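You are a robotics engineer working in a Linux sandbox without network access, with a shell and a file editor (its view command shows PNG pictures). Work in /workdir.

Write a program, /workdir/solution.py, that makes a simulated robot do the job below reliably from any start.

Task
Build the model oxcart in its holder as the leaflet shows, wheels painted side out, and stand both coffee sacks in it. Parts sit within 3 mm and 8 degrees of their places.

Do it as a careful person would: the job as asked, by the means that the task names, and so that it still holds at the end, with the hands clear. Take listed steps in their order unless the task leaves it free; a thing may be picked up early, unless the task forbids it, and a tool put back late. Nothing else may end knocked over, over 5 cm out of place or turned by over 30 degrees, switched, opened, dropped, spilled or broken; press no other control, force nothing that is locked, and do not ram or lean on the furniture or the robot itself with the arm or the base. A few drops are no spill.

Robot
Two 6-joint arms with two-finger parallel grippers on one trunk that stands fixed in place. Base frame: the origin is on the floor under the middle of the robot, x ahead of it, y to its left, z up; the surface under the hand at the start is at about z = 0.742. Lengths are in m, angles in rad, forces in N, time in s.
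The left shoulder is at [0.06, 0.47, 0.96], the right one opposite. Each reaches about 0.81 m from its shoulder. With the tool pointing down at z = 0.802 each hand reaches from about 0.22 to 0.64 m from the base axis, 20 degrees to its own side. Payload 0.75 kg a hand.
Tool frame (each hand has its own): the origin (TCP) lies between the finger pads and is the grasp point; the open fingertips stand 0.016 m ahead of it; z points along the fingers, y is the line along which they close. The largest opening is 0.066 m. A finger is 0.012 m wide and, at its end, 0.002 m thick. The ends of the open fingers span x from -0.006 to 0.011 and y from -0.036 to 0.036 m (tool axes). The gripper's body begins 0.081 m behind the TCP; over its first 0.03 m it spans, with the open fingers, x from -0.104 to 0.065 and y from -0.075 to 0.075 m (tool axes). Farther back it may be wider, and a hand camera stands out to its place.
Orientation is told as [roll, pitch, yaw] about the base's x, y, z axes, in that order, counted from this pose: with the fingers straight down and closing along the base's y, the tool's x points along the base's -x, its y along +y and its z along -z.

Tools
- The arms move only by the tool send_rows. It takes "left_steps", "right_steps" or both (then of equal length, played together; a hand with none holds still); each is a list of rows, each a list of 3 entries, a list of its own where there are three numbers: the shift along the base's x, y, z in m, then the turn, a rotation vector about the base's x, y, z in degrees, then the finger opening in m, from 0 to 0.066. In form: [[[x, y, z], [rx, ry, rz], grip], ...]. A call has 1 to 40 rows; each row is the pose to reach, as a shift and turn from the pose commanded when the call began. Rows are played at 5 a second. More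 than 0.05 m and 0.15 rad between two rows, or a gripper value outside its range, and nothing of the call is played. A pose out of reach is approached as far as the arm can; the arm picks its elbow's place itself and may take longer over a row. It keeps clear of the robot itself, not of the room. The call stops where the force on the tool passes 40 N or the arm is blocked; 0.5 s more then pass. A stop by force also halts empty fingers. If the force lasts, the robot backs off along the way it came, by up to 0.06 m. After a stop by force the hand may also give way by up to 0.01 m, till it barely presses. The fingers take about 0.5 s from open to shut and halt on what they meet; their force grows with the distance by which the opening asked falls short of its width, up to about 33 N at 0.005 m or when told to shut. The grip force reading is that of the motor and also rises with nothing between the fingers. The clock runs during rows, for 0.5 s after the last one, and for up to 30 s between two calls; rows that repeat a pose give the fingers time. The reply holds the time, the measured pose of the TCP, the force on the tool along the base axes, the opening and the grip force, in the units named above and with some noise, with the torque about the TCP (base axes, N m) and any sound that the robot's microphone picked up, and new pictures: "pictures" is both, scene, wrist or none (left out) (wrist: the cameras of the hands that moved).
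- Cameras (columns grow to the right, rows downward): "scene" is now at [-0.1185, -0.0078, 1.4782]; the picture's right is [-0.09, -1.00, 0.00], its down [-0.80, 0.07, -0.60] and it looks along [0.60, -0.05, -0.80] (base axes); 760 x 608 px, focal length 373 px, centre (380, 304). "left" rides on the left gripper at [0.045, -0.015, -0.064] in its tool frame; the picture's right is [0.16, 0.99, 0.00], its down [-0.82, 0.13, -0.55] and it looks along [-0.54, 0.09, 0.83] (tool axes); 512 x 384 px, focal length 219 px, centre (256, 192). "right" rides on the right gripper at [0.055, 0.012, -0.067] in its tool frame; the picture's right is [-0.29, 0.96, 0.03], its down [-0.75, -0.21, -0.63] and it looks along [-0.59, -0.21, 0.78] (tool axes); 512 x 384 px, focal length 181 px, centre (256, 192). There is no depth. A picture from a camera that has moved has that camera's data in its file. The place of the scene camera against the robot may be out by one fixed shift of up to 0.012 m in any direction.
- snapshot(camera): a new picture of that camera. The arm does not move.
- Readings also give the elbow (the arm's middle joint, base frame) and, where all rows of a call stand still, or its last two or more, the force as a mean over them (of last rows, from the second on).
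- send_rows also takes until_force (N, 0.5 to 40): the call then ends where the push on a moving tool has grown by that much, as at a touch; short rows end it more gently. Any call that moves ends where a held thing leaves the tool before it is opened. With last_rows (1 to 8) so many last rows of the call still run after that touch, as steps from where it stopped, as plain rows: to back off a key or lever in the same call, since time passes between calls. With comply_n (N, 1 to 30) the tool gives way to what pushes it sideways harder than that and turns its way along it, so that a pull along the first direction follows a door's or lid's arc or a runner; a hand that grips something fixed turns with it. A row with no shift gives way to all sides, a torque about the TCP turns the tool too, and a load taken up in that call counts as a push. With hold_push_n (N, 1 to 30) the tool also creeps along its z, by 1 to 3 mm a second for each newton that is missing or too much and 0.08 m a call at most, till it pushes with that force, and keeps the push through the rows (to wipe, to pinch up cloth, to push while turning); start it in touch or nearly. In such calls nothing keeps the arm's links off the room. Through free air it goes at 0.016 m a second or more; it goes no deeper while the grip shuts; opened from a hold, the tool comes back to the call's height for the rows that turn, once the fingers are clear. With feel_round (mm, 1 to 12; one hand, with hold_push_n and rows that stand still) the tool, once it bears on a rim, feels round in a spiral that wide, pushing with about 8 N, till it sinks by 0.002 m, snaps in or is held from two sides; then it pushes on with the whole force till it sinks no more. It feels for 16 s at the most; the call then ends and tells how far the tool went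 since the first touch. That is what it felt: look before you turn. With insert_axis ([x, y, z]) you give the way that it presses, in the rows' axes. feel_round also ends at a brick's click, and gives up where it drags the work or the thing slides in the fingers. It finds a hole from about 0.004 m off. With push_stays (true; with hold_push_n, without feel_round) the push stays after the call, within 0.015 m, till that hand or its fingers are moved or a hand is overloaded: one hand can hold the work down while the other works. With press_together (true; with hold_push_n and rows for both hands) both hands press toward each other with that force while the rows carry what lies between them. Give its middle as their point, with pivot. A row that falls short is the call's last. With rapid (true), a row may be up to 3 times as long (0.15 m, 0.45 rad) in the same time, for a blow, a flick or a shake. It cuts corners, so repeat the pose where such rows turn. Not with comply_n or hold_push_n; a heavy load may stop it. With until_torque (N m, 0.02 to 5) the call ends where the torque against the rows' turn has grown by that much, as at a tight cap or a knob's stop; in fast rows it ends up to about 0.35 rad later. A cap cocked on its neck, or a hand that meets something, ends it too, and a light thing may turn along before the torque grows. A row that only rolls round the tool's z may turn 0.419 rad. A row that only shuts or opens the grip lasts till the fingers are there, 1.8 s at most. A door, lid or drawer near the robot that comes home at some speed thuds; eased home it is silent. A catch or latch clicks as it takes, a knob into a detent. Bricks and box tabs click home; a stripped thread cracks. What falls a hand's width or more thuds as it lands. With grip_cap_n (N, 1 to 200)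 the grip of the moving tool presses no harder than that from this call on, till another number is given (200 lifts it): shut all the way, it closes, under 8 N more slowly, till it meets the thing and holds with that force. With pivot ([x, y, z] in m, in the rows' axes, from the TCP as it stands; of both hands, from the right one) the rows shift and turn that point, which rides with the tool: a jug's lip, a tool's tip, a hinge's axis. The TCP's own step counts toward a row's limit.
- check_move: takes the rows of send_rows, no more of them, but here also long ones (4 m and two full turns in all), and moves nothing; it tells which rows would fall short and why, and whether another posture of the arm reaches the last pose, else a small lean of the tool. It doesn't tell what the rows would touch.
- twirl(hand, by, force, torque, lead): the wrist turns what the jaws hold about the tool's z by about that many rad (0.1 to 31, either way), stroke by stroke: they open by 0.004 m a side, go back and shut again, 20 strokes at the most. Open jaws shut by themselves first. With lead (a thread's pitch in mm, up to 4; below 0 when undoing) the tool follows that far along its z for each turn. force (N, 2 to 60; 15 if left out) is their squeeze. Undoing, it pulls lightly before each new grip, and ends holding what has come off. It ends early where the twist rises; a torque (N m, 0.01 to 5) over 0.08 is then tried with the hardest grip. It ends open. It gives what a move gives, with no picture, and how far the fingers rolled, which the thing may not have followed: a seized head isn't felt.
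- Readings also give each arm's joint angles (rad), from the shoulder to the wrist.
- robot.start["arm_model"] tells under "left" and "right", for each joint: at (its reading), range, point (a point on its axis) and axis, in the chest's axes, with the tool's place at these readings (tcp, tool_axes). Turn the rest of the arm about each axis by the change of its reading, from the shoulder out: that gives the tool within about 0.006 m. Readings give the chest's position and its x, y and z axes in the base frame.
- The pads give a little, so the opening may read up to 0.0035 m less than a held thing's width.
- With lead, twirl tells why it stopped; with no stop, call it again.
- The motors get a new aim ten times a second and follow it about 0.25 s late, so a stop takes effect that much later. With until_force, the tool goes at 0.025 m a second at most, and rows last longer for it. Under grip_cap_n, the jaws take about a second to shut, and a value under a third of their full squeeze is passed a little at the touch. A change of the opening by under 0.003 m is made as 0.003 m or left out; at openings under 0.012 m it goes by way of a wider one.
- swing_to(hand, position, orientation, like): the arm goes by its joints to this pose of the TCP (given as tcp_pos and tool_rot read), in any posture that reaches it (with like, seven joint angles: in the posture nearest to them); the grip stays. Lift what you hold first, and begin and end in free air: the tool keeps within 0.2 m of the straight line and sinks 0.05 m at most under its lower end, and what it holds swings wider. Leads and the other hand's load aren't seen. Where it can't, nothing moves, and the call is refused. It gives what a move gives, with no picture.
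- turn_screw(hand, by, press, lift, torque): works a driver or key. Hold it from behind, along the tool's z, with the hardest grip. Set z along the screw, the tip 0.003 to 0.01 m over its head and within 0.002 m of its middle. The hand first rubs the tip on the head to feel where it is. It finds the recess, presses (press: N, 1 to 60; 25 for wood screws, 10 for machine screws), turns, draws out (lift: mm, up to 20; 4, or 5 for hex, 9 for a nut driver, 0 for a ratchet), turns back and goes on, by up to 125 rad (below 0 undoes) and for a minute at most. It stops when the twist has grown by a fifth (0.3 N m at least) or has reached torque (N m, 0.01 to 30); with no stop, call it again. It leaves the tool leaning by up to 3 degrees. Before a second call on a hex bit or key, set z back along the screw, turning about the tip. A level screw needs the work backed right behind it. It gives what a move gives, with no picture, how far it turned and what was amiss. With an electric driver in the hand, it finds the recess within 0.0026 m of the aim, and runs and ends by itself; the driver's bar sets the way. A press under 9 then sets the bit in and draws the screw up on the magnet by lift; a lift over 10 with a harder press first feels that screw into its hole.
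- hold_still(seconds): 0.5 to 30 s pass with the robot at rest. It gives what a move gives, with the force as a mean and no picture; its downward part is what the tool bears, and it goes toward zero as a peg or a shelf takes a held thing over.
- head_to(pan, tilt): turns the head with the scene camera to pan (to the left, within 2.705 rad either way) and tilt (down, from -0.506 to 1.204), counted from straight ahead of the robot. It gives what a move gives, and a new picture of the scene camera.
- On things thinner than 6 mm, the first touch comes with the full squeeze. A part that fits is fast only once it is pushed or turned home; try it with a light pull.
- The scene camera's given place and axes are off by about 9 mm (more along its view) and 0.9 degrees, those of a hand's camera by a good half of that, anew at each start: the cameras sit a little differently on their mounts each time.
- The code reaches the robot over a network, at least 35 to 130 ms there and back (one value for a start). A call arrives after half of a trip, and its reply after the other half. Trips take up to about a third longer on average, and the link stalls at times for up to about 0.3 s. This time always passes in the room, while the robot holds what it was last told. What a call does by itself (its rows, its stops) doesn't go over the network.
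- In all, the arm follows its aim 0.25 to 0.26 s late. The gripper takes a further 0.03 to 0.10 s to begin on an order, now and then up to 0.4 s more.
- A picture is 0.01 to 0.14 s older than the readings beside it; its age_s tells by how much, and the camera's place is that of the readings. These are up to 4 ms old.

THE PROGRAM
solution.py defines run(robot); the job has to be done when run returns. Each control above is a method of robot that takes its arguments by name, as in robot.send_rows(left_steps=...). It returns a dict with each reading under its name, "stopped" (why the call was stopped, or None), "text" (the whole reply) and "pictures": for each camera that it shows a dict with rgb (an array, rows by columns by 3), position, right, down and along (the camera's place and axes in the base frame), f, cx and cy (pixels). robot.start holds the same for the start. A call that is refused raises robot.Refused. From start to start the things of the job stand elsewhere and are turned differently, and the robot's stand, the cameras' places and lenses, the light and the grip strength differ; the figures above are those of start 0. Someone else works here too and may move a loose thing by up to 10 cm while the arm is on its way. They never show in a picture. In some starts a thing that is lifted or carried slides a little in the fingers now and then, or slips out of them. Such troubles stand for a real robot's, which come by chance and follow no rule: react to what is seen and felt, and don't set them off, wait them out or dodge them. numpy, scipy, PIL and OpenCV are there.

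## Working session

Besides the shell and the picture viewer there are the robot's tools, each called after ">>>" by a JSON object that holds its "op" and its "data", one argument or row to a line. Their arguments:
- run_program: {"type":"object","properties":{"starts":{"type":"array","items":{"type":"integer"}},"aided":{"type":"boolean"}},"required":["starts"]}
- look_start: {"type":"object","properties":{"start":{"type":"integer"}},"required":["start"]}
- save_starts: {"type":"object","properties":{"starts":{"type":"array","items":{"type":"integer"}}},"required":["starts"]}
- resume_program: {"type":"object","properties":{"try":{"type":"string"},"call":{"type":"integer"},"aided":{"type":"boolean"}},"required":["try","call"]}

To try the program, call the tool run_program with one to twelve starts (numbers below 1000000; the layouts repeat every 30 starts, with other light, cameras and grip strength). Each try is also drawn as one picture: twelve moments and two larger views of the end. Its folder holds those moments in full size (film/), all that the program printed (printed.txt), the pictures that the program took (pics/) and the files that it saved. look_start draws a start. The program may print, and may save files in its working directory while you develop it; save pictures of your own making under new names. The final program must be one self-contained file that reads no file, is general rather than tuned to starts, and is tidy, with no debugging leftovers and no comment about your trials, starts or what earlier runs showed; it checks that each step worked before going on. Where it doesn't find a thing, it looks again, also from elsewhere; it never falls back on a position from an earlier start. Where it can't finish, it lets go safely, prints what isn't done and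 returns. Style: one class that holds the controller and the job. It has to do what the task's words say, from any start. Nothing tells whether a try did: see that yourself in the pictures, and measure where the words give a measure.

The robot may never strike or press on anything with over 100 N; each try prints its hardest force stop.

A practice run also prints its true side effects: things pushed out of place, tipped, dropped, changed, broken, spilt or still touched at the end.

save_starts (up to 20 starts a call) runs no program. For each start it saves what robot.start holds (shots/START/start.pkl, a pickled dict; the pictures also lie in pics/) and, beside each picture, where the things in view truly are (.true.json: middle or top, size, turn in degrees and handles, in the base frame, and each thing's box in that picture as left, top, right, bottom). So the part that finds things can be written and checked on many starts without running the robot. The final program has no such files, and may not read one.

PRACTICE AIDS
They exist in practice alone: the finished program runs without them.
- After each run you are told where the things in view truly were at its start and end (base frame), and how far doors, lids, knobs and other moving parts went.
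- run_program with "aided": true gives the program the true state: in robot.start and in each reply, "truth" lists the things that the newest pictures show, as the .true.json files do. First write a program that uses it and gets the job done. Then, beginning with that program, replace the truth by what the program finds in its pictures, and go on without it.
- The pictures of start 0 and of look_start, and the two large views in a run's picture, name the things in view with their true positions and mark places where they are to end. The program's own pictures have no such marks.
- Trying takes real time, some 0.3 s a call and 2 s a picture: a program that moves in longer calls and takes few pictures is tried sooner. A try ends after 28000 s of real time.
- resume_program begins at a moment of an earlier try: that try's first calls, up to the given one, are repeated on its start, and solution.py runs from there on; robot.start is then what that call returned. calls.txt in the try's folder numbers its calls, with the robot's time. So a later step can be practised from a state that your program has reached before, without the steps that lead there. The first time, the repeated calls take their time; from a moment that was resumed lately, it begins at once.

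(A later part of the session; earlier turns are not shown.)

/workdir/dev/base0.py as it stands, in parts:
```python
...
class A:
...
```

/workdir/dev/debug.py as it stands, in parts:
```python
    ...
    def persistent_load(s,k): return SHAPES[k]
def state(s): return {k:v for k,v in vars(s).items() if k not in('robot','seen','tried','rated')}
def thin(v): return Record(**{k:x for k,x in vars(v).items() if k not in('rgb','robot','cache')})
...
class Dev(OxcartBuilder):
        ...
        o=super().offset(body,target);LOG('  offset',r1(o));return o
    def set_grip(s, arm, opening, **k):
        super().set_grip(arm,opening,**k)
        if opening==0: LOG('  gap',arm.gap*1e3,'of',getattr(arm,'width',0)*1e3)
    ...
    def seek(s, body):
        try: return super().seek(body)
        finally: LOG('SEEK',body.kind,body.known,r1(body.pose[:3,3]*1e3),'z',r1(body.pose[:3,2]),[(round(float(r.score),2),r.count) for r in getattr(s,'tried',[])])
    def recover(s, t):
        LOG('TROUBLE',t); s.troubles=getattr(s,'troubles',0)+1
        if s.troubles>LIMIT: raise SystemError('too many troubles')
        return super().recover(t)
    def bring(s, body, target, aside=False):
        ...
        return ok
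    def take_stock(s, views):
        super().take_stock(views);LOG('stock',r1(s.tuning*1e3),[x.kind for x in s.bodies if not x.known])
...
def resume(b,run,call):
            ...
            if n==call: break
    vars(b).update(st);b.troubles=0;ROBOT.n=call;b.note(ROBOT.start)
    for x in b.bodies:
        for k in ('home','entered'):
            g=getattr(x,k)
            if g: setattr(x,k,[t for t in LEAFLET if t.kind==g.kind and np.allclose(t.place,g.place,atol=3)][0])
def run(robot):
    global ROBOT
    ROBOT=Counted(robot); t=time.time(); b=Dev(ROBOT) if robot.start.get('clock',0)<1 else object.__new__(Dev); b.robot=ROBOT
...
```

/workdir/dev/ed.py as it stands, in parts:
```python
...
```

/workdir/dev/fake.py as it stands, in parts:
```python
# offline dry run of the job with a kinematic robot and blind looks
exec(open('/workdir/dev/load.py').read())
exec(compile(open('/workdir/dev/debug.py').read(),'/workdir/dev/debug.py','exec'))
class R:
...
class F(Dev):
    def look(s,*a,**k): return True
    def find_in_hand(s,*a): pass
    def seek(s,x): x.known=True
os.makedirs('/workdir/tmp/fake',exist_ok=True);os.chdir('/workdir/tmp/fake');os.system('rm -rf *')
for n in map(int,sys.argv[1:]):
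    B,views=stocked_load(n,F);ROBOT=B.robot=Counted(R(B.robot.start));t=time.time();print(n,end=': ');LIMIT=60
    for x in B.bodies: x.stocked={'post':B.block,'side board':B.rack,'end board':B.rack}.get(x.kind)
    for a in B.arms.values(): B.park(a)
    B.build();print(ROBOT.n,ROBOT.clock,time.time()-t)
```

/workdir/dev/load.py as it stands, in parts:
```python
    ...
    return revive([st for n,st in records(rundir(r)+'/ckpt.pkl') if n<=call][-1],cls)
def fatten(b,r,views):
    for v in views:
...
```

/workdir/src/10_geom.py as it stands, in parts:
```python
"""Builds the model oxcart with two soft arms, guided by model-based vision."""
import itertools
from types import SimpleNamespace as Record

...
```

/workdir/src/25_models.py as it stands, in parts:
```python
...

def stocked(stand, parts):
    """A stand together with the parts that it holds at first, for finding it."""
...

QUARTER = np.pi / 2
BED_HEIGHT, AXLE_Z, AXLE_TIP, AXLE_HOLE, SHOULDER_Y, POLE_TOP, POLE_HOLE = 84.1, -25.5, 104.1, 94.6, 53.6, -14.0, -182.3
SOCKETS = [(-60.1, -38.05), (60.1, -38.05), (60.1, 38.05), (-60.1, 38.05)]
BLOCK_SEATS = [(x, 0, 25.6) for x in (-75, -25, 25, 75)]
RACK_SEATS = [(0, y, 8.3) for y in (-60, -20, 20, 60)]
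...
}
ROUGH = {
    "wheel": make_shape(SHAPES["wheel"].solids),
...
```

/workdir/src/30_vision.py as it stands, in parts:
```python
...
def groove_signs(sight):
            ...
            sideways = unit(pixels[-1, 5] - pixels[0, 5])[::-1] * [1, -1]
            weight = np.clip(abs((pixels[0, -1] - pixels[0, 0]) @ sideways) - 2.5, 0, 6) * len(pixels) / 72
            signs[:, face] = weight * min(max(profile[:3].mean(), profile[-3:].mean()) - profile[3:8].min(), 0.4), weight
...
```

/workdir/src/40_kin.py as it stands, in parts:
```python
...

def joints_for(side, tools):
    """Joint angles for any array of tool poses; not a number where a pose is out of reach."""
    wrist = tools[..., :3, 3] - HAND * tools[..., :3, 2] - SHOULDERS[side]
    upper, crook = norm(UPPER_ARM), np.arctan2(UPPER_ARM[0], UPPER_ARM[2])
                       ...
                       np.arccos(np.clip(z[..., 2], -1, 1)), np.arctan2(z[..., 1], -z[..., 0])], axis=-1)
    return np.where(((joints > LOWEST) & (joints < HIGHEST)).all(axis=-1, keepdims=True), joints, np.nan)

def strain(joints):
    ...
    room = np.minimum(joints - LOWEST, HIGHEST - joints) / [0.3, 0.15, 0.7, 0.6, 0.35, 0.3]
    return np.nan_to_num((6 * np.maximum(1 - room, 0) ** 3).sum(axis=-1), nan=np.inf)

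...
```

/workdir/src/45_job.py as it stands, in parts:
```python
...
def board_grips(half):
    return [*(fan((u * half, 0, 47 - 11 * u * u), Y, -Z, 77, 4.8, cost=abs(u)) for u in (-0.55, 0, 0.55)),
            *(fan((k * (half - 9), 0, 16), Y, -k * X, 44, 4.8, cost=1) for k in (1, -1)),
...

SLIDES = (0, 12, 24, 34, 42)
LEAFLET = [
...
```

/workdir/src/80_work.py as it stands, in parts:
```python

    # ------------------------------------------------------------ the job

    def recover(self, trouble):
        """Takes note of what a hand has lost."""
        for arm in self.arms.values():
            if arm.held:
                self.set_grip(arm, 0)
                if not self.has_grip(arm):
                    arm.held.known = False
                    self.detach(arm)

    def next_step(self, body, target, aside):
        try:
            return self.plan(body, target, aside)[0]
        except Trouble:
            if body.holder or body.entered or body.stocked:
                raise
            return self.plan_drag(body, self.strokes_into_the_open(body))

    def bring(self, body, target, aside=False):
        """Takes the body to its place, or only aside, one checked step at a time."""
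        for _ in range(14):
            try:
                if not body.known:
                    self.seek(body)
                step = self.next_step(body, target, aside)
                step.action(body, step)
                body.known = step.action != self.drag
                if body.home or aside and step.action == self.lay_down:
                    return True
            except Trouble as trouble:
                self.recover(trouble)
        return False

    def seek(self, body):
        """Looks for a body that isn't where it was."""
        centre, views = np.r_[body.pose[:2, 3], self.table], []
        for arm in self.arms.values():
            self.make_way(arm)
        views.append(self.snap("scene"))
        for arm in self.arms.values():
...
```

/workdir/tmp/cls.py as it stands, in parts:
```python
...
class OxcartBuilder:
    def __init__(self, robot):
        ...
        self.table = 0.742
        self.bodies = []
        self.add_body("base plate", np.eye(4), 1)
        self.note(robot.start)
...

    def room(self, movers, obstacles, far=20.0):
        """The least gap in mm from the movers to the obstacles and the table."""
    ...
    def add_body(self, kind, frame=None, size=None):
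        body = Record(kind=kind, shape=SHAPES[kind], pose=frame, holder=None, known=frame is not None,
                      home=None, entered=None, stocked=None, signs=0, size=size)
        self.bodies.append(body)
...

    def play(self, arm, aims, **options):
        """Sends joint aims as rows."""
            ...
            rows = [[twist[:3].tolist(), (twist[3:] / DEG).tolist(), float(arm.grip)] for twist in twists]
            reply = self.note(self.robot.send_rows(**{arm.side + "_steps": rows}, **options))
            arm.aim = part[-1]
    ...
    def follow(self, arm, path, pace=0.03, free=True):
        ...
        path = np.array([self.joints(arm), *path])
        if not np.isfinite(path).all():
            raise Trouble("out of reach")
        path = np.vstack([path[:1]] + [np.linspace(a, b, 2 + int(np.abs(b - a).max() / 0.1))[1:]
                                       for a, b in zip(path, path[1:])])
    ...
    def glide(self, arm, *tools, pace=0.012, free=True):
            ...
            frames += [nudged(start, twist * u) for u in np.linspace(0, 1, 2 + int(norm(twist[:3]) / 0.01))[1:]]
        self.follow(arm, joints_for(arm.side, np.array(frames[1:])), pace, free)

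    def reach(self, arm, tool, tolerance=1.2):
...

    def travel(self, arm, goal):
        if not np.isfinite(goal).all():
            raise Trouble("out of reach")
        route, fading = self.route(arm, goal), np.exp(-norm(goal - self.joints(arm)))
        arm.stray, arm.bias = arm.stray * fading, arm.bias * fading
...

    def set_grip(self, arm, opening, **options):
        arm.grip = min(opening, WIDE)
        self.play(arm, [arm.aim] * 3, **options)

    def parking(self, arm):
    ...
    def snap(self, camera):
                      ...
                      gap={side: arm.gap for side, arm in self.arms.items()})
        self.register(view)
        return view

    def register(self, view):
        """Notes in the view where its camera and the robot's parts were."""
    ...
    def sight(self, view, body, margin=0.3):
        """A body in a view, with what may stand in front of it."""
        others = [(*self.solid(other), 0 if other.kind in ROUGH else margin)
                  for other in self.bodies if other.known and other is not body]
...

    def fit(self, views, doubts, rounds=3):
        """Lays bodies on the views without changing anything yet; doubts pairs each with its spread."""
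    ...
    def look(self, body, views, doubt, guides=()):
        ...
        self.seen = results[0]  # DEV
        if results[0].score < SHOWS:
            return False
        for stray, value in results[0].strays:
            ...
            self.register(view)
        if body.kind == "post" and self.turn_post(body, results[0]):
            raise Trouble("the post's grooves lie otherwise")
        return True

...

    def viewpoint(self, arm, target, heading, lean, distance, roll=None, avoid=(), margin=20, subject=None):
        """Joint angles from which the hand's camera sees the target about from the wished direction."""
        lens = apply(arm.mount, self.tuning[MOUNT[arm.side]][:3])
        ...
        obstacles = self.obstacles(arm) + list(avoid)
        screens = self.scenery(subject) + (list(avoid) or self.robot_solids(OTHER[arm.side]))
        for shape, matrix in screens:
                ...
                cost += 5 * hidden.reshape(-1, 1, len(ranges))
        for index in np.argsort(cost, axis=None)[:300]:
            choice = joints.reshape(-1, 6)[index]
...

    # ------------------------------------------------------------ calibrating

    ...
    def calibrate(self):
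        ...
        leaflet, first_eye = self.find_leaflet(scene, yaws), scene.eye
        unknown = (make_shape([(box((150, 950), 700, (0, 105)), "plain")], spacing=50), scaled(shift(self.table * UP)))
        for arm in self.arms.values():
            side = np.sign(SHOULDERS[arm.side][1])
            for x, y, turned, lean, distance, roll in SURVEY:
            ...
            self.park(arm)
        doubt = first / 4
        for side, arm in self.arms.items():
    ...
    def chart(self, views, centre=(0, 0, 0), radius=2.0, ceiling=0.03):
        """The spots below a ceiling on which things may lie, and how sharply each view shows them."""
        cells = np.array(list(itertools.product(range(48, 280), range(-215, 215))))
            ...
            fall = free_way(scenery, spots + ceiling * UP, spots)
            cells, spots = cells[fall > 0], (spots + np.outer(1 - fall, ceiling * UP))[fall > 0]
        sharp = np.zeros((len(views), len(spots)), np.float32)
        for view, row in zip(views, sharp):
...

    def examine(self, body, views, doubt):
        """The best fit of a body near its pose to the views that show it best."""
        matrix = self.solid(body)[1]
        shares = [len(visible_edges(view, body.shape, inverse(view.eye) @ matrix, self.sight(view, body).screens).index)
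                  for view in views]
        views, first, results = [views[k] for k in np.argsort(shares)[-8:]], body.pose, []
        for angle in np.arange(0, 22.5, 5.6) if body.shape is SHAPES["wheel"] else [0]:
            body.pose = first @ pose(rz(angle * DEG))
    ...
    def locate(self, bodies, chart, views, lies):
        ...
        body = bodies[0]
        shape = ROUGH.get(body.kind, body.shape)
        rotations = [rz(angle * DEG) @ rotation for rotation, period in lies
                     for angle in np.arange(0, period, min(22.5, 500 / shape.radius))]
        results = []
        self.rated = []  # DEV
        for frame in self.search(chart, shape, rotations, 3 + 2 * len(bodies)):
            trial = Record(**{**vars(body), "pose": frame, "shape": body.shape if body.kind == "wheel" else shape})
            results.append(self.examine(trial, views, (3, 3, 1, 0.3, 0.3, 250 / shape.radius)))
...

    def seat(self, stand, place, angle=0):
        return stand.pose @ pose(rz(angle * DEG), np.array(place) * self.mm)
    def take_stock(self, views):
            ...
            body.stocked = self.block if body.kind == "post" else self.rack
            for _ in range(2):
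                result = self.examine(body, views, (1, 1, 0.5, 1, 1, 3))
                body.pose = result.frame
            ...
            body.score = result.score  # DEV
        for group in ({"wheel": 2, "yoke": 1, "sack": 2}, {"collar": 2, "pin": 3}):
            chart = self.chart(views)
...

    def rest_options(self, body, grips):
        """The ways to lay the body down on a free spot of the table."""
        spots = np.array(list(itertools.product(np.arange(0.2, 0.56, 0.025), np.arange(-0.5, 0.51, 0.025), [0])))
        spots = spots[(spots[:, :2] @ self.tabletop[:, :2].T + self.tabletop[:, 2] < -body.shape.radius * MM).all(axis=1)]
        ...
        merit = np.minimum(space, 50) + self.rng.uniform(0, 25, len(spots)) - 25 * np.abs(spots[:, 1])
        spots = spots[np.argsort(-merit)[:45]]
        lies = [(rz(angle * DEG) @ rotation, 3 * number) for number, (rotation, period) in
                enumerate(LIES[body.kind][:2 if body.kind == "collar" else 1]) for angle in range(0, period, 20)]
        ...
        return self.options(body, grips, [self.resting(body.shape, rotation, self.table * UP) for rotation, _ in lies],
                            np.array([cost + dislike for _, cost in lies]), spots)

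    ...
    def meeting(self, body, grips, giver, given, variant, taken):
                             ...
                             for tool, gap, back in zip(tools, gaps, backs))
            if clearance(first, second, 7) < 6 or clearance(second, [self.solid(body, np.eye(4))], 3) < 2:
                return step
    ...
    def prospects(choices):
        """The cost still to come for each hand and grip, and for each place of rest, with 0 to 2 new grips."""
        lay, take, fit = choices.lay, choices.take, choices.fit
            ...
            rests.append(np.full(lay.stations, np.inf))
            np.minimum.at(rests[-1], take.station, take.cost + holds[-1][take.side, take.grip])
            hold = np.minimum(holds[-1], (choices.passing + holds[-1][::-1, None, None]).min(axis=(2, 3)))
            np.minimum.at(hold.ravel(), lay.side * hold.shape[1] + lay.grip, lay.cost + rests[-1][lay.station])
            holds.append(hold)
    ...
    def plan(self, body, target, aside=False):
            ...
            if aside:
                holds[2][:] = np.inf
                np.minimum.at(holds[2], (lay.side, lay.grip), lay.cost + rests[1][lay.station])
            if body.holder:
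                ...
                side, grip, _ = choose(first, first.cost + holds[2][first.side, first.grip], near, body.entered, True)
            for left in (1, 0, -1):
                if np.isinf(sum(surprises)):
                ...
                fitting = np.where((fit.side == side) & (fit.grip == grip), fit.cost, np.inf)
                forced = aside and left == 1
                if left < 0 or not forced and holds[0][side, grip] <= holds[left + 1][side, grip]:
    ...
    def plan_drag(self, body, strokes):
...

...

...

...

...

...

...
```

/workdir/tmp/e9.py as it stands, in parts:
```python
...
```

View /workdir/tmp/m.png

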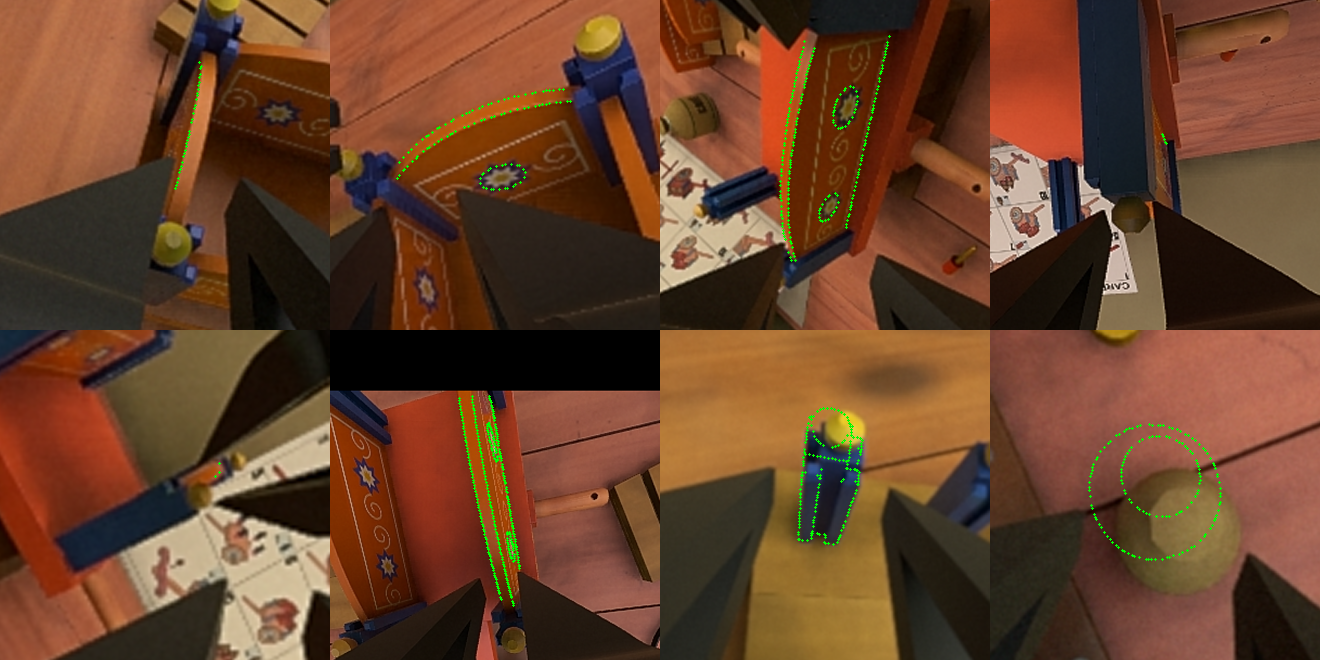

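```bash
cd /workdir; cp -r src src_bak2; cat > tmp/e.py <<'E'
exec(open('dev/ed.py').read())
sub(10,'import itertools\n','import contextlib\nimport itertools\n')
sub(25,('def stocked(','QUARTER = '),'',('ROUGH = {',None),'''ROUGH = {"wheel": make_shape(SHAPES["wheel"].solids),
         "post": make_shape([(box(7.9, 7.9, (0, 55)), "blue"), (lathe([(3, 55), (5, 61.4), (1.9, 64.7)], 16), "yellow")])}
''',('BLOCK_SEATS =','WEDGE ='),'''SEATS = {"block": [("post", (x, 0, 25.6)) for x in (-75, -25, 25, 75)],
         "rack": [(kind, (0, y, 8.3)) for kind, y in zip(("side board", "end board") * 2, (-60, -20, 20, 60))]}
''')
sub(30,'weight = np.clip(abs((pixels[0, -1] - pixels[0, 0]) @ sideways) - 2.5, 0, 6) * len(pixels) / 72','weight = np.clip(abs((pixels[0, -1] - pixels[0, 0]) @ sideways) - 2.5, 0, 16) ** 2 * len(pixels) / 400')
sub(40,('def joints_for','    wrist = tools'),'''def joints_for(side, tools, strict=True):
    """Joint angles for any array of tool poses; out of reach they are not numbers if strict, else at their ends."""
''','''    return np.where(((joints > LOWEST)''','''    if not strict:
        joints[..., 1] -= np.maximum(LOWEST[2] - joints[..., 2], 0) / 2
        return np.clip(joints, LOWEST, HIGHEST)
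    return np.where(((joints > LOWEST)''',
'(6 * np.maximum(1 - room, 0) ** 3)','(6 * np.maximum(1 - room, 0) ** 3 + 40 * np.maximum(0.25 - room, 0))')
sub(45,'Y, -Z, 77, 4.8','Y, -Z, 88, 4.8','SLIDES = (','REGRIPS = 3\nSLIDES = (')
sub(50,'''        self.follow(arm, joints_for(arm.side, np.array(frames[1:])), pace, free)
''','''        path = joints_for(arm.side, np.array(frames), strict=False)
        if norm((links(arm.side, path[-1])[2] - frames[-1])[:3, 3]) > 0.01 or np.abs(np.diff(path, axis=0)).max() > 1:
            raise Trouble("out of reach")
        self.follow(arm, path[1:], pace, free)
''','''        if not np.isfinite(path).all():
            raise Trouble("out of reach")
        path = np.vstack''','''        path = np.vstack''',
'''    def travel(self, arm, goal):
        if not np.isfinite(goal).all():
            raise Trouble("out of reach")
''','''    def travel(self, arm, goal):
''','''    def set_grip(self, arm, opening, **options):
        arm.grip = min(opening, WIDE)
        self.play(arm, [arm.aim] * 3, **options)
''','''    def set_grip(self, arm, opening):
        arm.grip = min(opening, WIDE)
        self.play(arm, [arm.aim] * 3)
''','def play(self, arm, aims, **options):','def play(self, arm, aims):','rows}, **options))','rows}))',
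'''    def room(self, movers''','''    def carried(self, stand):
        return [body for body in self.bodies if body.stocked is stand]

    def middle(self, body):
        return apply(self.solid(body)[1], body.shape.middle)

    def room(self, movers''','signs=0, size=size)','signs=0, size=size, origin=None)')
sub(60,'0 if other.kind in ROUGH else margin','0 if other.kind in ("wheel", *SEATS) else margin',
'''        self.register(view)
        return view
''','''        self.register(view)
        self.latest[camera] = view
        return view
''',
'''    def fit(self, views''','''    def showing(self, view, body):
        """How much of the body's outline is in sight, less where it all runs one way."""
        edges = visible_edges(view, body.shape, inverse(view.eye) @ self.solid(body)[1], self.sight(view, body).screens)
        return 2 * np.sqrt(abs(np.linalg.det(edges.normal.T @ edges.normal)))

    def fit(self, views''',
'''        if results[0].score < SHOWS:
''','''        if body.kind == "post" and results[0].score > 0.3 and self.turn_post(body, results[0]):
            raise Trouble("the post's grooves lie otherwise")
        if results[0].score < SHOWS:
''','''        if body.kind == "post" and self.turn_post(body, results[0]):
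            raise Trouble("the post's grooves lie otherwise")
        return True''','''        return True''',
'avoid=(), margin=20, subject=None):','avoid=(), margin=20, subjects=()):',
'''sees the target about from the wished direction."""''','''sees the target and the subjects, about from the wished direction."""''',
'self.scenery(subject) + (list(avoid)','self.scenery(self.cart, *subjects) + (list(avoid)',
('        for index in np.argsort(cost, axis=None)[:300]:','    # ------------------------------------------------------------ calibrating'),
'''        view, found = Record(**vars(self.latest[arm.side])), []
        view.gap = {side: other.gap for side, other in self.arms.items()}
        for index in np.argsort(cost, axis=None)[:400]:
            choice = joints.reshape(-1, 6)[index]
            if np.isfinite(choice).all() and self.arm_room(arm, choice, obstacles, margin + 1) >= margin:
                view.read = {side: choice - self.tuning[OFFSETS[side]] if other is arm else other.read
                             for side, other in self.arms.items()}
                self.register(view)
                found.append((cost.flat[index] - sum(np.log(10 + self.showing(view, body)) for body in subjects), choice))
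                if len(found) >= (50 if subjects else 1):
                    break
        if not found:
            raise Trouble("nowhere to look from")
        return min(found, key=lambda entry: entry[0])[1]

    def peer(self, arm, point, turned, lean, distance, **wishes):
        """Brings a hand's camera to look at a point, turned from the arm's own heading by so many degrees."""
        heading = bearing(point - SHOULDERS[arm.side]) + turned * np.sign(SHOULDERS[arm.side][1]) * DEG
        if not arm.held and arm.grip < WIDE and self.arm_room(arm, self.joints(arm), self.obstacles(arm), 31) > 30:
            self.set_grip(arm, WIDE)
        self.travel(arm, self.viewpoint(arm, point, heading, lean * DEG, distance, **wishes))

    def views_of(self, point, distance, subjects=()):
        """Pictures of a point from several sides, by each arm that gets near it."""
        views = []
        for side, arm in self.arms.items():
            for wish in ((-50, 50), (0, 20), (50, 50)) if norm(point - SHOULDERS[side]) < 0.85 else ():
                with contextlib.suppress(Trouble):
                    self.make_way(arm)
                    self.peer(arm, point, *self.rng.normal(wish, 7), distance, margin=35, subjects=subjects)
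                    views.append(self.snap(side))
        return views or [self.snap("scene")]

    def tour(self, scatter=0.0):
        """Yields views of the cart and of the whole table, taken from above anything that may stand there."""
        unknown = (make_shape([(box((150, 950), 700, (0, 105)), "plain")], spacing=50), scaled(shift(self.table * UP)))
        for arm in self.arms.values():
            self.make_way(arm)
            side = np.sign(SHOULDERS[arm.side][1])
            for x, y, turned, lean, distance, roll in SURVEY:
                point = apply(self.cart.pose, [x * MM, 0, -0.03]) if y is None else np.array([x * MM, side * y * MM, self.table])
                with contextlib.suppress(Trouble):
                    self.peer(arm, self.rng.normal(point, [0.04 * scatter, 0.04 * scatter, 0]),
                              *self.rng.normal((turned, lean), (20 * scatter, 8 * scatter)), distance * MM,
                              roll=side * roll * DEG, avoid=[unknown], margin=30)
                    yield self.snap(arm.side)
            self.park(arm)

'''),
sub(60,('        unknown = (make_shape([(box((150, 950), 700, (0, 105)), "plain")], spacing=50), scaled(shift(self.table * UP)))\n        for arm in self.arms.values():\n            side =','        doubt = first / 4'),'''        for view in self.tour():
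            views.append(view)
            doubt = self.learn_from(view, doubt)
''')
sub(50,'        self.bodies = []\n','        self.bodies, self.latest = [], {}\n')
sub(65,('        matrix = self.solid(body)[1]\n        shares','        for angle in np.arange(0, 22.5'),'''        views, first, results = self.best_views(views, body), body.pose, []
''','    def examine(','''    def best_views(self, views, body):
        return sorted(views, key=lambda view: self.showing(view, body))[-8:]

    def examine(''',
'''        shape = ROUGH.get(body.kind, body.shape)
''','''        shape = ROUGH.get(body.kind, body.shape)
        if body.kind in SEATS:
            shape = make_shape(shape.solids + [(points + part.seat, paint) for part in self.carried(body)
                                               for points, paint in ROUGH.get(part.kind, part.shape).solids])
''','"shape": body.shape if body.kind == "wheel" else shape','"shape": shape if body.kind in SEATS else body.shape',
('    def seat(','        for group in ({"wheel"'),'''    def find_stock(self, stand, views):
        """Finds the parts that a stand holds."""
        parts = self.carried(stand) if stand.known else []
        for part in parts:
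            part.pose, part.known, part.signs = stand.pose @ shift(np.array(part.seat) * self.mm), True, 0
        for part in parts:
            for _ in range(2):
                result = self.examine(part, views, (1, 1, 0.5, 1, 1, 3))
                part.pose = result.frame
                if part.kind != "post" or not self.turn_post(part, result):
                    break
            part.score = result.score  # DEV
            if result.score < 0.3:
                part.stocked, part.known = None, False

    def seek(self, body):
        """Looks for a body: where it was, round about, then all over the table."""
        sought = body.stocked or body
        for other in [sought] + self.carried(sought):
            other.known = False
        for far in (False, True)[sought.pose is None:]:
            centre, radius = (np.zeros(3), 2.0) if far else (self.middle(sought), 0.16)
            views = list(self.tour(1.0)) if far else self.views_of(centre, 0.2, [sought])
            if not far and sought.kind not in SEATS and self.examine(sought, views, LET_GO).score > 0.7:
                sought.known = self.look(sought, views, LET_GO)
            for ceiling in (0.03, 0.1):
                if not sought.known:
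                    sought.entered, sought.signs = None, 0
                    self.locate([sought], self.chart(views, centre, radius, ceiling), views, LIES[sought.kind])
            if sought.known:
                self.find_stock(sought, views)
                break
        if not body.known:
            raise Trouble(f"the {body.kind} is lost")

    def take_stock(self, views):
        """Finds the stands with their parts, then the loose parts."""
        for kind, seats in SEATS.items():
            stand = self.add_body(kind)
            for name, seat in seats:
                part = self.add_body(name)
                part.stocked, part.seat = stand, seat
            for some in (views[:1], views):
                if not stand.known:
                    self.locate([stand], self.chart(some), views, LIES[kind])
            self.find_stock(stand, views)
'''),
sub(65,'''            cells, spots = cells[fall > 0], (spots + np.outer(1 - fall, ceiling * UP))[fall > 0]
''','''            kept = (fall > 0) & (fall * ceiling < 0.031)
            cells, spots = cells[kept], (spots + np.outer(1 - fall, ceiling * UP))[kept]
''','The spots below a ceiling on which','The spots close below a ceiling on which')
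sub(70,'with 0 to 2 new grips."""','by the number of new grips."""','        for _ in range(2):\n            rests.append','        for _ in range(REGRIPS):\n            rests.append',
'holds[2]','holds[-1]','lay.cost + rests[1][lay.station])','lay.cost + rests[-1][lay.station])','for left in (1, 0, -1):','for left in range(REGRIPS - 1, -2, -1):','aside and left == 1','aside and left == REGRIPS - 1',
'if clearance(first, second, 7) < 6 or','if clearance(first, second, 7) < 6 - grips.slop[given] or',
('    def rest_options','        spots = np.array(list('),'''    def free_spots(self, body):
        """Spots of the table on which the body is out of the way, the best first."""
''','''        spots = spots[np.argsort(-merit)[:45]]
''','''        return spots[np.argsort(-merit)[:45]]

    def rest_options(self, body, grips):
        """The ways to lay the body down on a free spot of the table."""
''','for _, cost in lies]), spots)','for _, cost in lies]), self.free_spots(body))',
'carried = [other for other in self.bodies if other.stocked is body]','carried = self.carried(body)')
sub(75,'''        self.set_grip(arm, WIDE)
        for turned in (-30, 30):
            core = apply(self.solid(body)[1], body.shape.core)
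            self.travel(arm, self.viewpoint(arm, core, bearing(step.tool[:, 2]) + turned * DEG, 35 * DEG, 0.18, subject=body))
''','''        for turned in (-30, 30):
            self.peer(arm, self.middle(body), turned, 35, 0.18, subjects=[body, self.cart])
''',('    def watch(','    def guided'),'',
'''                self.watch(arm, mouth, avoid, self.rng.normal(-20, 3 * attempt))
                views.append(self.snap(watcher))
                self.watch(arm, mouth, avoid, self.rng.normal(45, 3 * attempt))
''','''                watch(self.rng.normal(-20, 3 * attempt))
                views.append(self.snap(watcher.side))
                watch(self.rng.normal(45, 3 * attempt))
''','step.target, OTHER[step.arm.side]','step.target, self.arms[OTHER[step.arm.side]]',
'''        def check():''','''        def watch(turned):
            self.peer(watcher, mouth, turned, 55, 0.14, avoid=avoid, margin=15, subjects=[body, self.cart, *guides])

        def check():''',
'self.travel(giver, joints_for(giver.side, step.frame @ inverse(body.pose)))','self.travel(giver, joints_for(giver.side, step.frame @ inverse(body.pose), strict=False))',
('        self.inspect(body, target, [self.snap',None),'''        if not self.inspect(body, [self.snap(side) for side in SIDES]):
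            raise Trouble(f"the {body.kind} isn't in its place")

    def inspect(self, body, views):
        """Checks that the body sits in the place that it has entered; in doubt, again from all round."""
        for limit in (2.0, 2.6):
            body.known = self.look(body, self.best_views(views or self.views_of(self.middle(body), 0.15, [body, self.cart]), body),
                                   LET_GO)
            before, beside, turned = self.offset(body, body.entered)
            body.home = body.entered if body.known and np.hypot(before, beside) < limit and turned < 2.8 * limit else None
            if body.home:
                return True
            views = None
        return False

    def put_away(self, body):
        """Sets a held body down on a free spot as it happens to sit in the fingers."""
        arm, obstacles = body.holder, self.scenery()
        for spot, lean, heading in itertools.product(self.free_spots(body), (0, 30), range(0, 360, 45)):
            tool = pose(aim(heading * DEG, lean * DEG), spot)
            lowest = min(apply(matrix, shape.corners)[:, 2].min()
                         for shape, matrix in fingers_at(tool, arm.gap + 0.01) + [self.solid(body, tool @ body.pose)])
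            tool[2, 3] = self.table - lowest
            if self.way_out(arm.side, tool, arm.gap + 0.01, obstacles, [[0.05 * UP]], 0)[0]:
                self.make_way(arm)
                self.travel(arm, joints_for(arm.side, shift(0.05 * UP) @ tool))
                self.glide(arm, tool, pace=0.004, free=False)
                body.known = False
                return self.let_go(Record(arm=arm, opening=arm.gap + 0.01, empty=[0.05 * UP]))
        raise Trouble(f"nowhere to put the {body.kind}")
''')
sub(70,'''    def choose_part''','''    def hindrance(self, body, target):
        """The loose thing beside the target but for which the body could be brought there, if there is one."""
        way = [self.solid(body, self.goal_frame(target, height)) for height in (0, target.depth + 10)]
        loose = [other for other in self.bodies if other.kind in LIES and other.known
                 and other is not body and not (other.entered or other.stocked)]
        gaps = [clearance(way, [self.solid(other)], 60) for other in loose]
        for other in (loose[index] for index in np.argsort(gaps) if gaps[index] < 50):
            group = [other] + self.carried(other)
            for member in group:
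                member.known = False
            try:
                self.plan(body, target)
                return other
            except Trouble:
                continue
            finally:
                for member in group:
                    member.known = True
        return None

    def strokes_aside(self, stand):
        """Short shifts that take a stand away from the growing cart but leave it about where it stood."""
        if stand.origin is None:
            stand.origin = self.middle(stand)
        solids, ghosts = [self.solid(body) for body in [stand] + self.carried(stand)], self.ghosts()
        strokes = [rz(angle * DEG) @ [length, 0, 0] for length in (0.028, 0.016) for angle in range(0, 360, 15)]
        strokes = [stroke for stroke in strokes if norm(self.middle(stand) + stroke - stand.origin) < 0.045]
        gains = np.array([clearance([(shape, shift(stroke) @ matrix) for shape, matrix in solids], ghosts, 80) for stroke in strokes])
        return [strokes[index] for index in np.argsort(-gains) if gains[index] > clearance(solids, ghosts, 80) + 4]

    def choose_part''')
open('src/80_work.py','w').write('''
    # ------------------------------------------------------------ the job

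    def recover(self, trouble, step):
        """After a step has gone wrong: backs out of it and finds out what the hands still hold, and how."""
        for arm in self.arms.values():
            if arm.held:
                self.set_grip(arm, 0)
                if arm.gap < 0.001:
                    arm.held.known = False
                    self.detach(arm)
        if step:
            arm, ways = step.arm, step.loaded if step.arm.held and hasattr(step, "loaded") else step.empty
            gone = (self.tool(arm) - step.tool)[:3, 3]
            if gone @ unit(ways[0]) < norm(ways[0]) and norm(gone) < 0.1:
                self.withdraw(arm, np.array(ways) - (gone @ unit(ways[0])) * unit(ways[0]))
        for arm in self.arms.values():
            if arm.held:
                arm.width = arm.gap + 0.001
                self.find_in_hand(arm.held, [self.snap(arm.side)])

    def next_step(self, body, target, aside):
        """The next step toward the target, and the body that it handles."""
        try:
            return body, self.plan(body, target, aside)[0]
        except Trouble:
            if body.holder:
                self.put_away(body)
                raise
            other = self.hindrance(body, target)
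            if other and other.kind in SEATS:
                return other, self.plan_drag(other, self.strokes_aside(other))
            if other or not (body.entered or body.stocked):
                return other or body, self.plan_drag(other or body, self.strokes_into_the_open(other or body))
            raise

    def bring(self, body, target, aside=False):
        """Takes the body to its place, or only aside, one checked step at a time; stops at the third trouble."""
        troubles = 0
        for _ in range(16):
            step = None
            try:
                for arm in self.arms.values():
                    if arm.held and arm.held is not body:
                        self.put_away(arm.held)
                if not body.known:
                    self.seek(body)
                handled, step = self.next_step(body, target, aside)
                step.action(handled, step)
                if body.home or aside and step.action == self.lay_down:
                    return True
            except (Trouble, self.robot.Refused) as trouble:
                with contextlib.suppress(Trouble, self.robot.Refused):
                    self.recover(trouble, step)
                troubles += 1
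                if troubles == 3:
                    break
        return False

    def prepare(self):
        for arm in self.arms.values():
            self.park(arm)
            self.reset_aim(arm)
        self.take_stock(self.calibrate())

    def clear_the_site(self):
        """Finds what is still missing, and moves the parts aside that the growing cart would shut in."""
        for body in self.bodies:
            if not body.known:
                with contextlib.suppress(Trouble):
                    self.seek(body)
        for body in self.bodies:
            if body.kind in ("pin", "collar", "yoke", "sack") and body.known and not body.home and self.will_be_shut_in(body):
                target = next(target for target in LEAFLET if target.kind == body.kind)
                if not self.bring(body, target, aside=True):
                    self.bring(body, target, aside=True)

    def review(self, bodies):
        """Looks the fitted bodies over; those that have come out, or stand off and are free, are to be done again."""
        views = self.views_of(apply(self.cart.pose, [-0.04, 0, 0]), 0.22)
        for body in bodies:
            with contextlib.suppress(Trouble):
                if not self.inspect(body, views) and body.known and body.kind in ("wheel", "collar", "post", "yoke"):
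                    print(f"A {body.kind} seems to stand a little off its place.")
                    body.home = body.entered

    def undone(self):
        return [target for target in LEAFLET if not self.part_at(target)]

    def build(self):
        """Does the leaflet's steps in their order."""
        setbacks = []
        while self.undone() and len(setbacks) < 14:
            target = self.undone()[0]
            body = self.choose_part(target)
            if self.bring(body, target):
                if self.undone():
                    continue
                self.review([self.part_at(other) for other in LEAFLET])
            else:
                body.setbacks += 1
                body.known = bool(body.holder)
                if target.guides and body.holder:
                    self.review([self.part_at(LEAFLET[number]) for number in target.guides])
            setbacks.append(target)
            if sum(other is target for other in setbacks) == 5:
                break

    def finish(self):
        """Lets go of what is held, draws the hands clear and tells what isn't done."""
        for arm in self.arms.values():
            with contextlib.suppress(Trouble, self.robot.Refused):
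                if arm.held:
                    self.put_away(arm.held)
        for arm in self.arms.values():
            with contextlib.suppress(Trouble, self.robot.Refused):
                self.make_way(arm)
        print("Not done: " + ", ".join(target.kind for target in self.undone()) if self.undone() else "The oxcart is built.")

    def work(self):
        try:
            self.prepare()
            self.clear_the_site()
            self.build()
        except (Trouble, self.robot.Refused) as trouble:
            print(f"Stopped: {trouble}.")
        finally:
            self.finish()

''')
sub(50,'signs=0, size=size, origin=None)','signs=0, size=size, origin=None, setbacks=0)')
sub(70,'''        costs[0] *= 1.01
''','''        costs[0] = 1.01 * costs[0] + [8 * body.setbacks - 99 * (bool(body.holder) or body.entered is target) for body in bodies]
''','first = self.options(body, choices.grips, [body.pose])','first = self.options(body, choices.grips, [self.where(body)])')
sub(75,'''        self.withdraw(arm, step.empty)

    def hand_over''','''        self.withdraw(arm, step.empty)
        self.seek(body)

    def hand_over''')
sub('dev/debug.py','def set_grip(s, arm, opening, **k):\n        super().set_grip(arm,opening,**k)','def set_grip(s, arm, opening):\n        super().set_grip(arm,opening)','def recover(s, t):','def recover(s, t, step):','super().recover(t)','super().recover(t,step)',
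"def state(s): return {k:v for k,v in vars(s).items() if k not in('robot','seen','tried','rated')}","def state(s): return {**{k:v for k,v in vars(s).items() if k not in('robot','seen','tried','rated')},'latest':{k:thin(v) for k,v in s.latest.items()}}",
"r1(body.pose[:3,3]*1e3),'z',r1(body.pose[:3,2]),","body.pose is None or (r1(body.pose[:3,3]*1e3),r1(body.pose[:3,2])),",
"b.note(ROBOT.start)\n","b.note(ROBOT.start)\n    for v in b.latest.values(): v.rgb=np.zeros((384,512,3),np.uint8)\n",
"    def take_stock(s","    def put_away(s, body):\n        LOG('AWAY',body.kind);print('(away)',end='');return super().put_away(body)\n    def review(s, bodies):\n        with open('ckpt.pkl','ab') as f: Pk(f).dump((ROBOT.n,state(s)))\n        LOG('REVIEW');return super().review(bodies)\n    def take_stock(s")
sub('dev/load.py',"vars(b).update(st)\n","vars(b).update(st)\n    if not hasattr(b,'latest'): b.latest={s:Record(camera=s,f=200.,centre=np.array([256,192.]),stray={k:np.zeros(6) for k in MOUNT}) for s in SIDES}\n    for v in b.latest.values():\n        if not hasattr(v,'rgb'): v.rgb=np.zeros((384,512,3),np.uint8)\n    for x in b.bodies:\n        vars(x).setdefault('origin',None);vars(x).setdefault('setbacks',0)\n",
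"def fatten(","""def layout(n,cls=None):
    fs=sorted(f for f in glob.glob('/workdir/runs/*/stock.pkl') if int(f.split('start')[1].split('/')[0])%30==n and f>'/workdir/runs/019' and '019_start16' not in f)
    if fs: return revive(next(records(fs[-1]))[0],cls)
    b=stocked_load(n,cls)[0];del b.latest
    for x in b.bodies: x.stocked={'post':b.block,'side board':b.rack,'end board':b.rack}.get(x.kind)
    return revive(vars(b),cls)
def fatten(""")
sub('dev/fake.py',("    B,views=stocked_load",None),'''    B=layout(n,F);st={'clock':0}
    for h,a in B.arms.items(): st.update({h+'_joint angles':np.insert(a.read*READING_SIGNS[h],2,0),h+'_finger_gap':WIDE,h+'_tcp_pos':links(h,a.read)[2][:3,3]})
    ROBOT=B.robot=Counted(R(st));t=time.time();print(n,[x.kind for x in B.bodies if not x.known],end=': ');LIMIT=6
    os.system(f'rm -rf /workdir/tmp/fake/{n}');os.makedirs(f'/workdir/tmp/fake/{n}');os.chdir(f'/workdir/tmp/fake/{n}')
    for a in B.arms.values(): B.park(a)
    try: B.clear_the_site();B.build()
    except SystemError as e: print(e,end='')
    print(ROBOT.n,round(ROBOT.clock),round(time.time()-t),flush=True)
''',";os.system('rm -rf *')","","def seek(s,x): x.known=True","def seek(s,x):\n        x.known=x.pose is not None\n        if not x.known: raise Trouble('lost')\n    def snap(s,c): return s.latest.get(c)\n    def best_views(s,v,b): return v\n    def showing(s,v,b): return 1")
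E
python tmp/e.py; dev/mk.sh job; (python dev/fake.py 0 1 2 3 4 5 6 7 8 9 10 11 12 13 14 > tmp/a.txt 2>&1 &); (python dev/fake.py 15 17 18 19 20 21 22 23 24 25 26 27 28 29 > tmp/b.txt 2>&1 &) ; sleep 500; cat tmp/a.txt tmp/b.txt
```

```text
0 []: co~ pi~ wh wh co co pi pi po po po po si si en en yo pi sa sa 515 1811 98
1 []: co~ (drag)co~ wh (drag)wh co co pi pi po po po po si si en en yo pi sa sa 505 1771 155
2 []: co~ (drag)pi~ pi~ wh wh co co pi pi po po po po si si en en yo pi sa sa 492 1659 165
15 []: co~ pi~ Traceback (most recent call last):
  File "/workdir/dev/fake.py", line 32, in <module>
    try: B.clear_the_site();B.build()
         ~~~~~~~~~~~~~~~~^^
  File "/workdir/tmp/cls.py", line 1320, in clear_the_site
    if not self.bring(body, target, aside=True):
           ~~~~~~~~~~^^^^^^^^^^^^^^^^^^^^^^^^^^
  File "/workdir/dev/debug.py", line 71, in bring
    t=getattr(s,'troubles',0);ok=super().bring(body,target,aside);t=getattr(s,'troubles',0)-t
                                 ~~~~~~~~~~~~~^^^^^^^^^^^^^^^^^^^
  File "/workdir/tmp/cls.py", line 1294, in bring
    step.action(handled, step)
    ~~~~~~~~~~~^^^^^^^^^^^^^^^
  File "/workdir/tmp/cls.py", line 1058, in pick
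    self.travel(arm, joints_for(arm.side, shift(step.empty[0]) @ step.tool))
    ~~~~~~~~~~~^^^^^^^^^^^^^^^^^^^^^^^^^^^^^^^^^^^^^^^^^^^^^^^^^^^^^^^^^^^^^
  File "/workdir/tmp/cls.py", line 196, in travel
    self.follow(arm, route)
    ~~~~~~~~~~~^^^^^^^^^^^^
  File "/workdir/dev/debug.py", line 42, in follow
    q0=s.joints(arm);super().follow(arm,path,*a,**k);T=links(arm.side,path[-1])[2]
                     ~~~~~~~~~~~~~~^^^^^^^^^^^^^^^^^
  File "/workdir/tmp/cls.py", line 136, in follow
    self.play(arm, aims[1:] + aims[-1:])
    ~~~~~~~~~^^^^^^^^^^^^^^^^^^^^^^^^^^^
  File "/workdir/tmp/cls.py", line 109, in play
    reply = self.note(self.robot.send_rows(**{arm.side + "_steps": rows}))
                      ~~~~~~~~~~~~~~~~~~~~^^^^^^^^^^^^^^^^^^^^^^^^^^^^^^^
  File "/workdir/dev/debug.py", line 18, in f
    t=time.time(); s.n+=1; r=getattr(s.r,k)(**a); s.wait+=time.time()-t; s.clock=r.get('clock',s.clock); s.last=r
                             ~~~~~~~~~~~~~~^^^^^
  File "/workdir/dev/fake.py", line 11, in send_rows
    assert np.isfinite(q).all(),'aim out of range'
           ~~~~~~~~~~~~~~~~~~^^
AssertionError: aim out of range
```

```bash
cd /workdir && ls && ls src dev && wc -l src/* && cat tmp/a.txt | tail -30 && cat tmp/b.txt | tail -20 && ps aux | grep fake | head
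```

```text
dev
old
pics
runs
shots
solution.py
src
src_bak1
src_bak2
start0
tmp
dev:
base0.py
bundle.py
debug.py
ed.py
fake.py
lg.sh
lib.py
load.py
mk.sh
off.py
par.json
refit.py
shapes_p.py
t_job.py
t_part.py
t_probe.py
t_survey.py
t_sysid.py

src:
10_geom.py
20_solids.py
25_models.py
30_vision.py
40_kin.py
45_job.py
50_class.py
60_see.py
65_find.py
70_plan.py
75_act.py
80_work.py
90_run.py
   103 src/10_geom.py
   125 src/20_solids.py
    82 src/25_models.py
   248 src/30_vision.py
    66 src/40_kin.py
    81 src/45_job.py
   225 src/50_class.py
   281 src/60_see.py
   166 src/65_find.py
   346 src/70_plan.py
   227 src/75_act.py
   129 src/80_work.py
     3 src/90_run.py
  2082 total
0 []: co~ pi~ wh wh co co pi pi po po po po si si en en yo pi sa sa 515 1811 98
1 []: co~ (drag)co~ wh (drag)wh co co pi pi po po po po si si en en yo pi sa sa 505 1771 155
2 []: co~ (drag)pi~ pi~ wh wh co co pi pi po po po po si si en en yo pi sa sa 492 1659 165
3 []: co~ pi~ wh wh co co pi pi po po po po si si en en yo pi sa sa 520 1845 114
    ~~~~~~~~~~~^^^^^^^^^^^^^^^^^^^^^^^^^^^^^^^^^^^^^^^^^^^^^^^^^^^^^^^^^^^^^
  File "/workdir/tmp/cls.py", line 196, in travel
    self.follow(arm, route)
    ~~~~~~~~~~~^^^^^^^^^^^^
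  File "/workdir/dev/debug.py", line 42, in follow
    q0=s.joints(arm);super().follow(arm,path,*a,**k);T=links(arm.side,path[-1])[2]
                     ~~~~~~~~~~~~~~^^^^^^^^^^^^^^^^^
  File "/workdir/tmp/cls.py", line 136, in follow
    self.play(arm, aims[1:] + aims[-1:])
    ~~~~~~~~~^^^^^^^^^^^^^^^^^^^^^^^^^^^
  File "/workdir/tmp/cls.py", line 109, in play
    reply = self.note(self.robot.send_rows(**{arm.side + "_steps": rows}))
                      ~~~~~~~~~~~~~~~~~~~~^^^^^^^^^^^^^^^^^^^^^^^^^^^^^^^
  File "/workdir/dev/debug.py", line 18, in f
    t=time.time(); s.n+=1; r=getattr(s.r,k)(**a); s.wait+=time.time()-t; s.clock=r.get('clock',s.clock); s.last=r
                             ~~~~~~~~~~~~~~^^^^^
  File "/workdir/dev/fake.py", line 11, in send_rows
    assert np.isfinite(q).all(),'aim out of range'
           ~~~~~~~~~~~~~~~~~~^^
AssertionError: aim out of range
agent     6599  0.0  0.0   4320  2680 ?        S    00:04   0:00 grep fake
```

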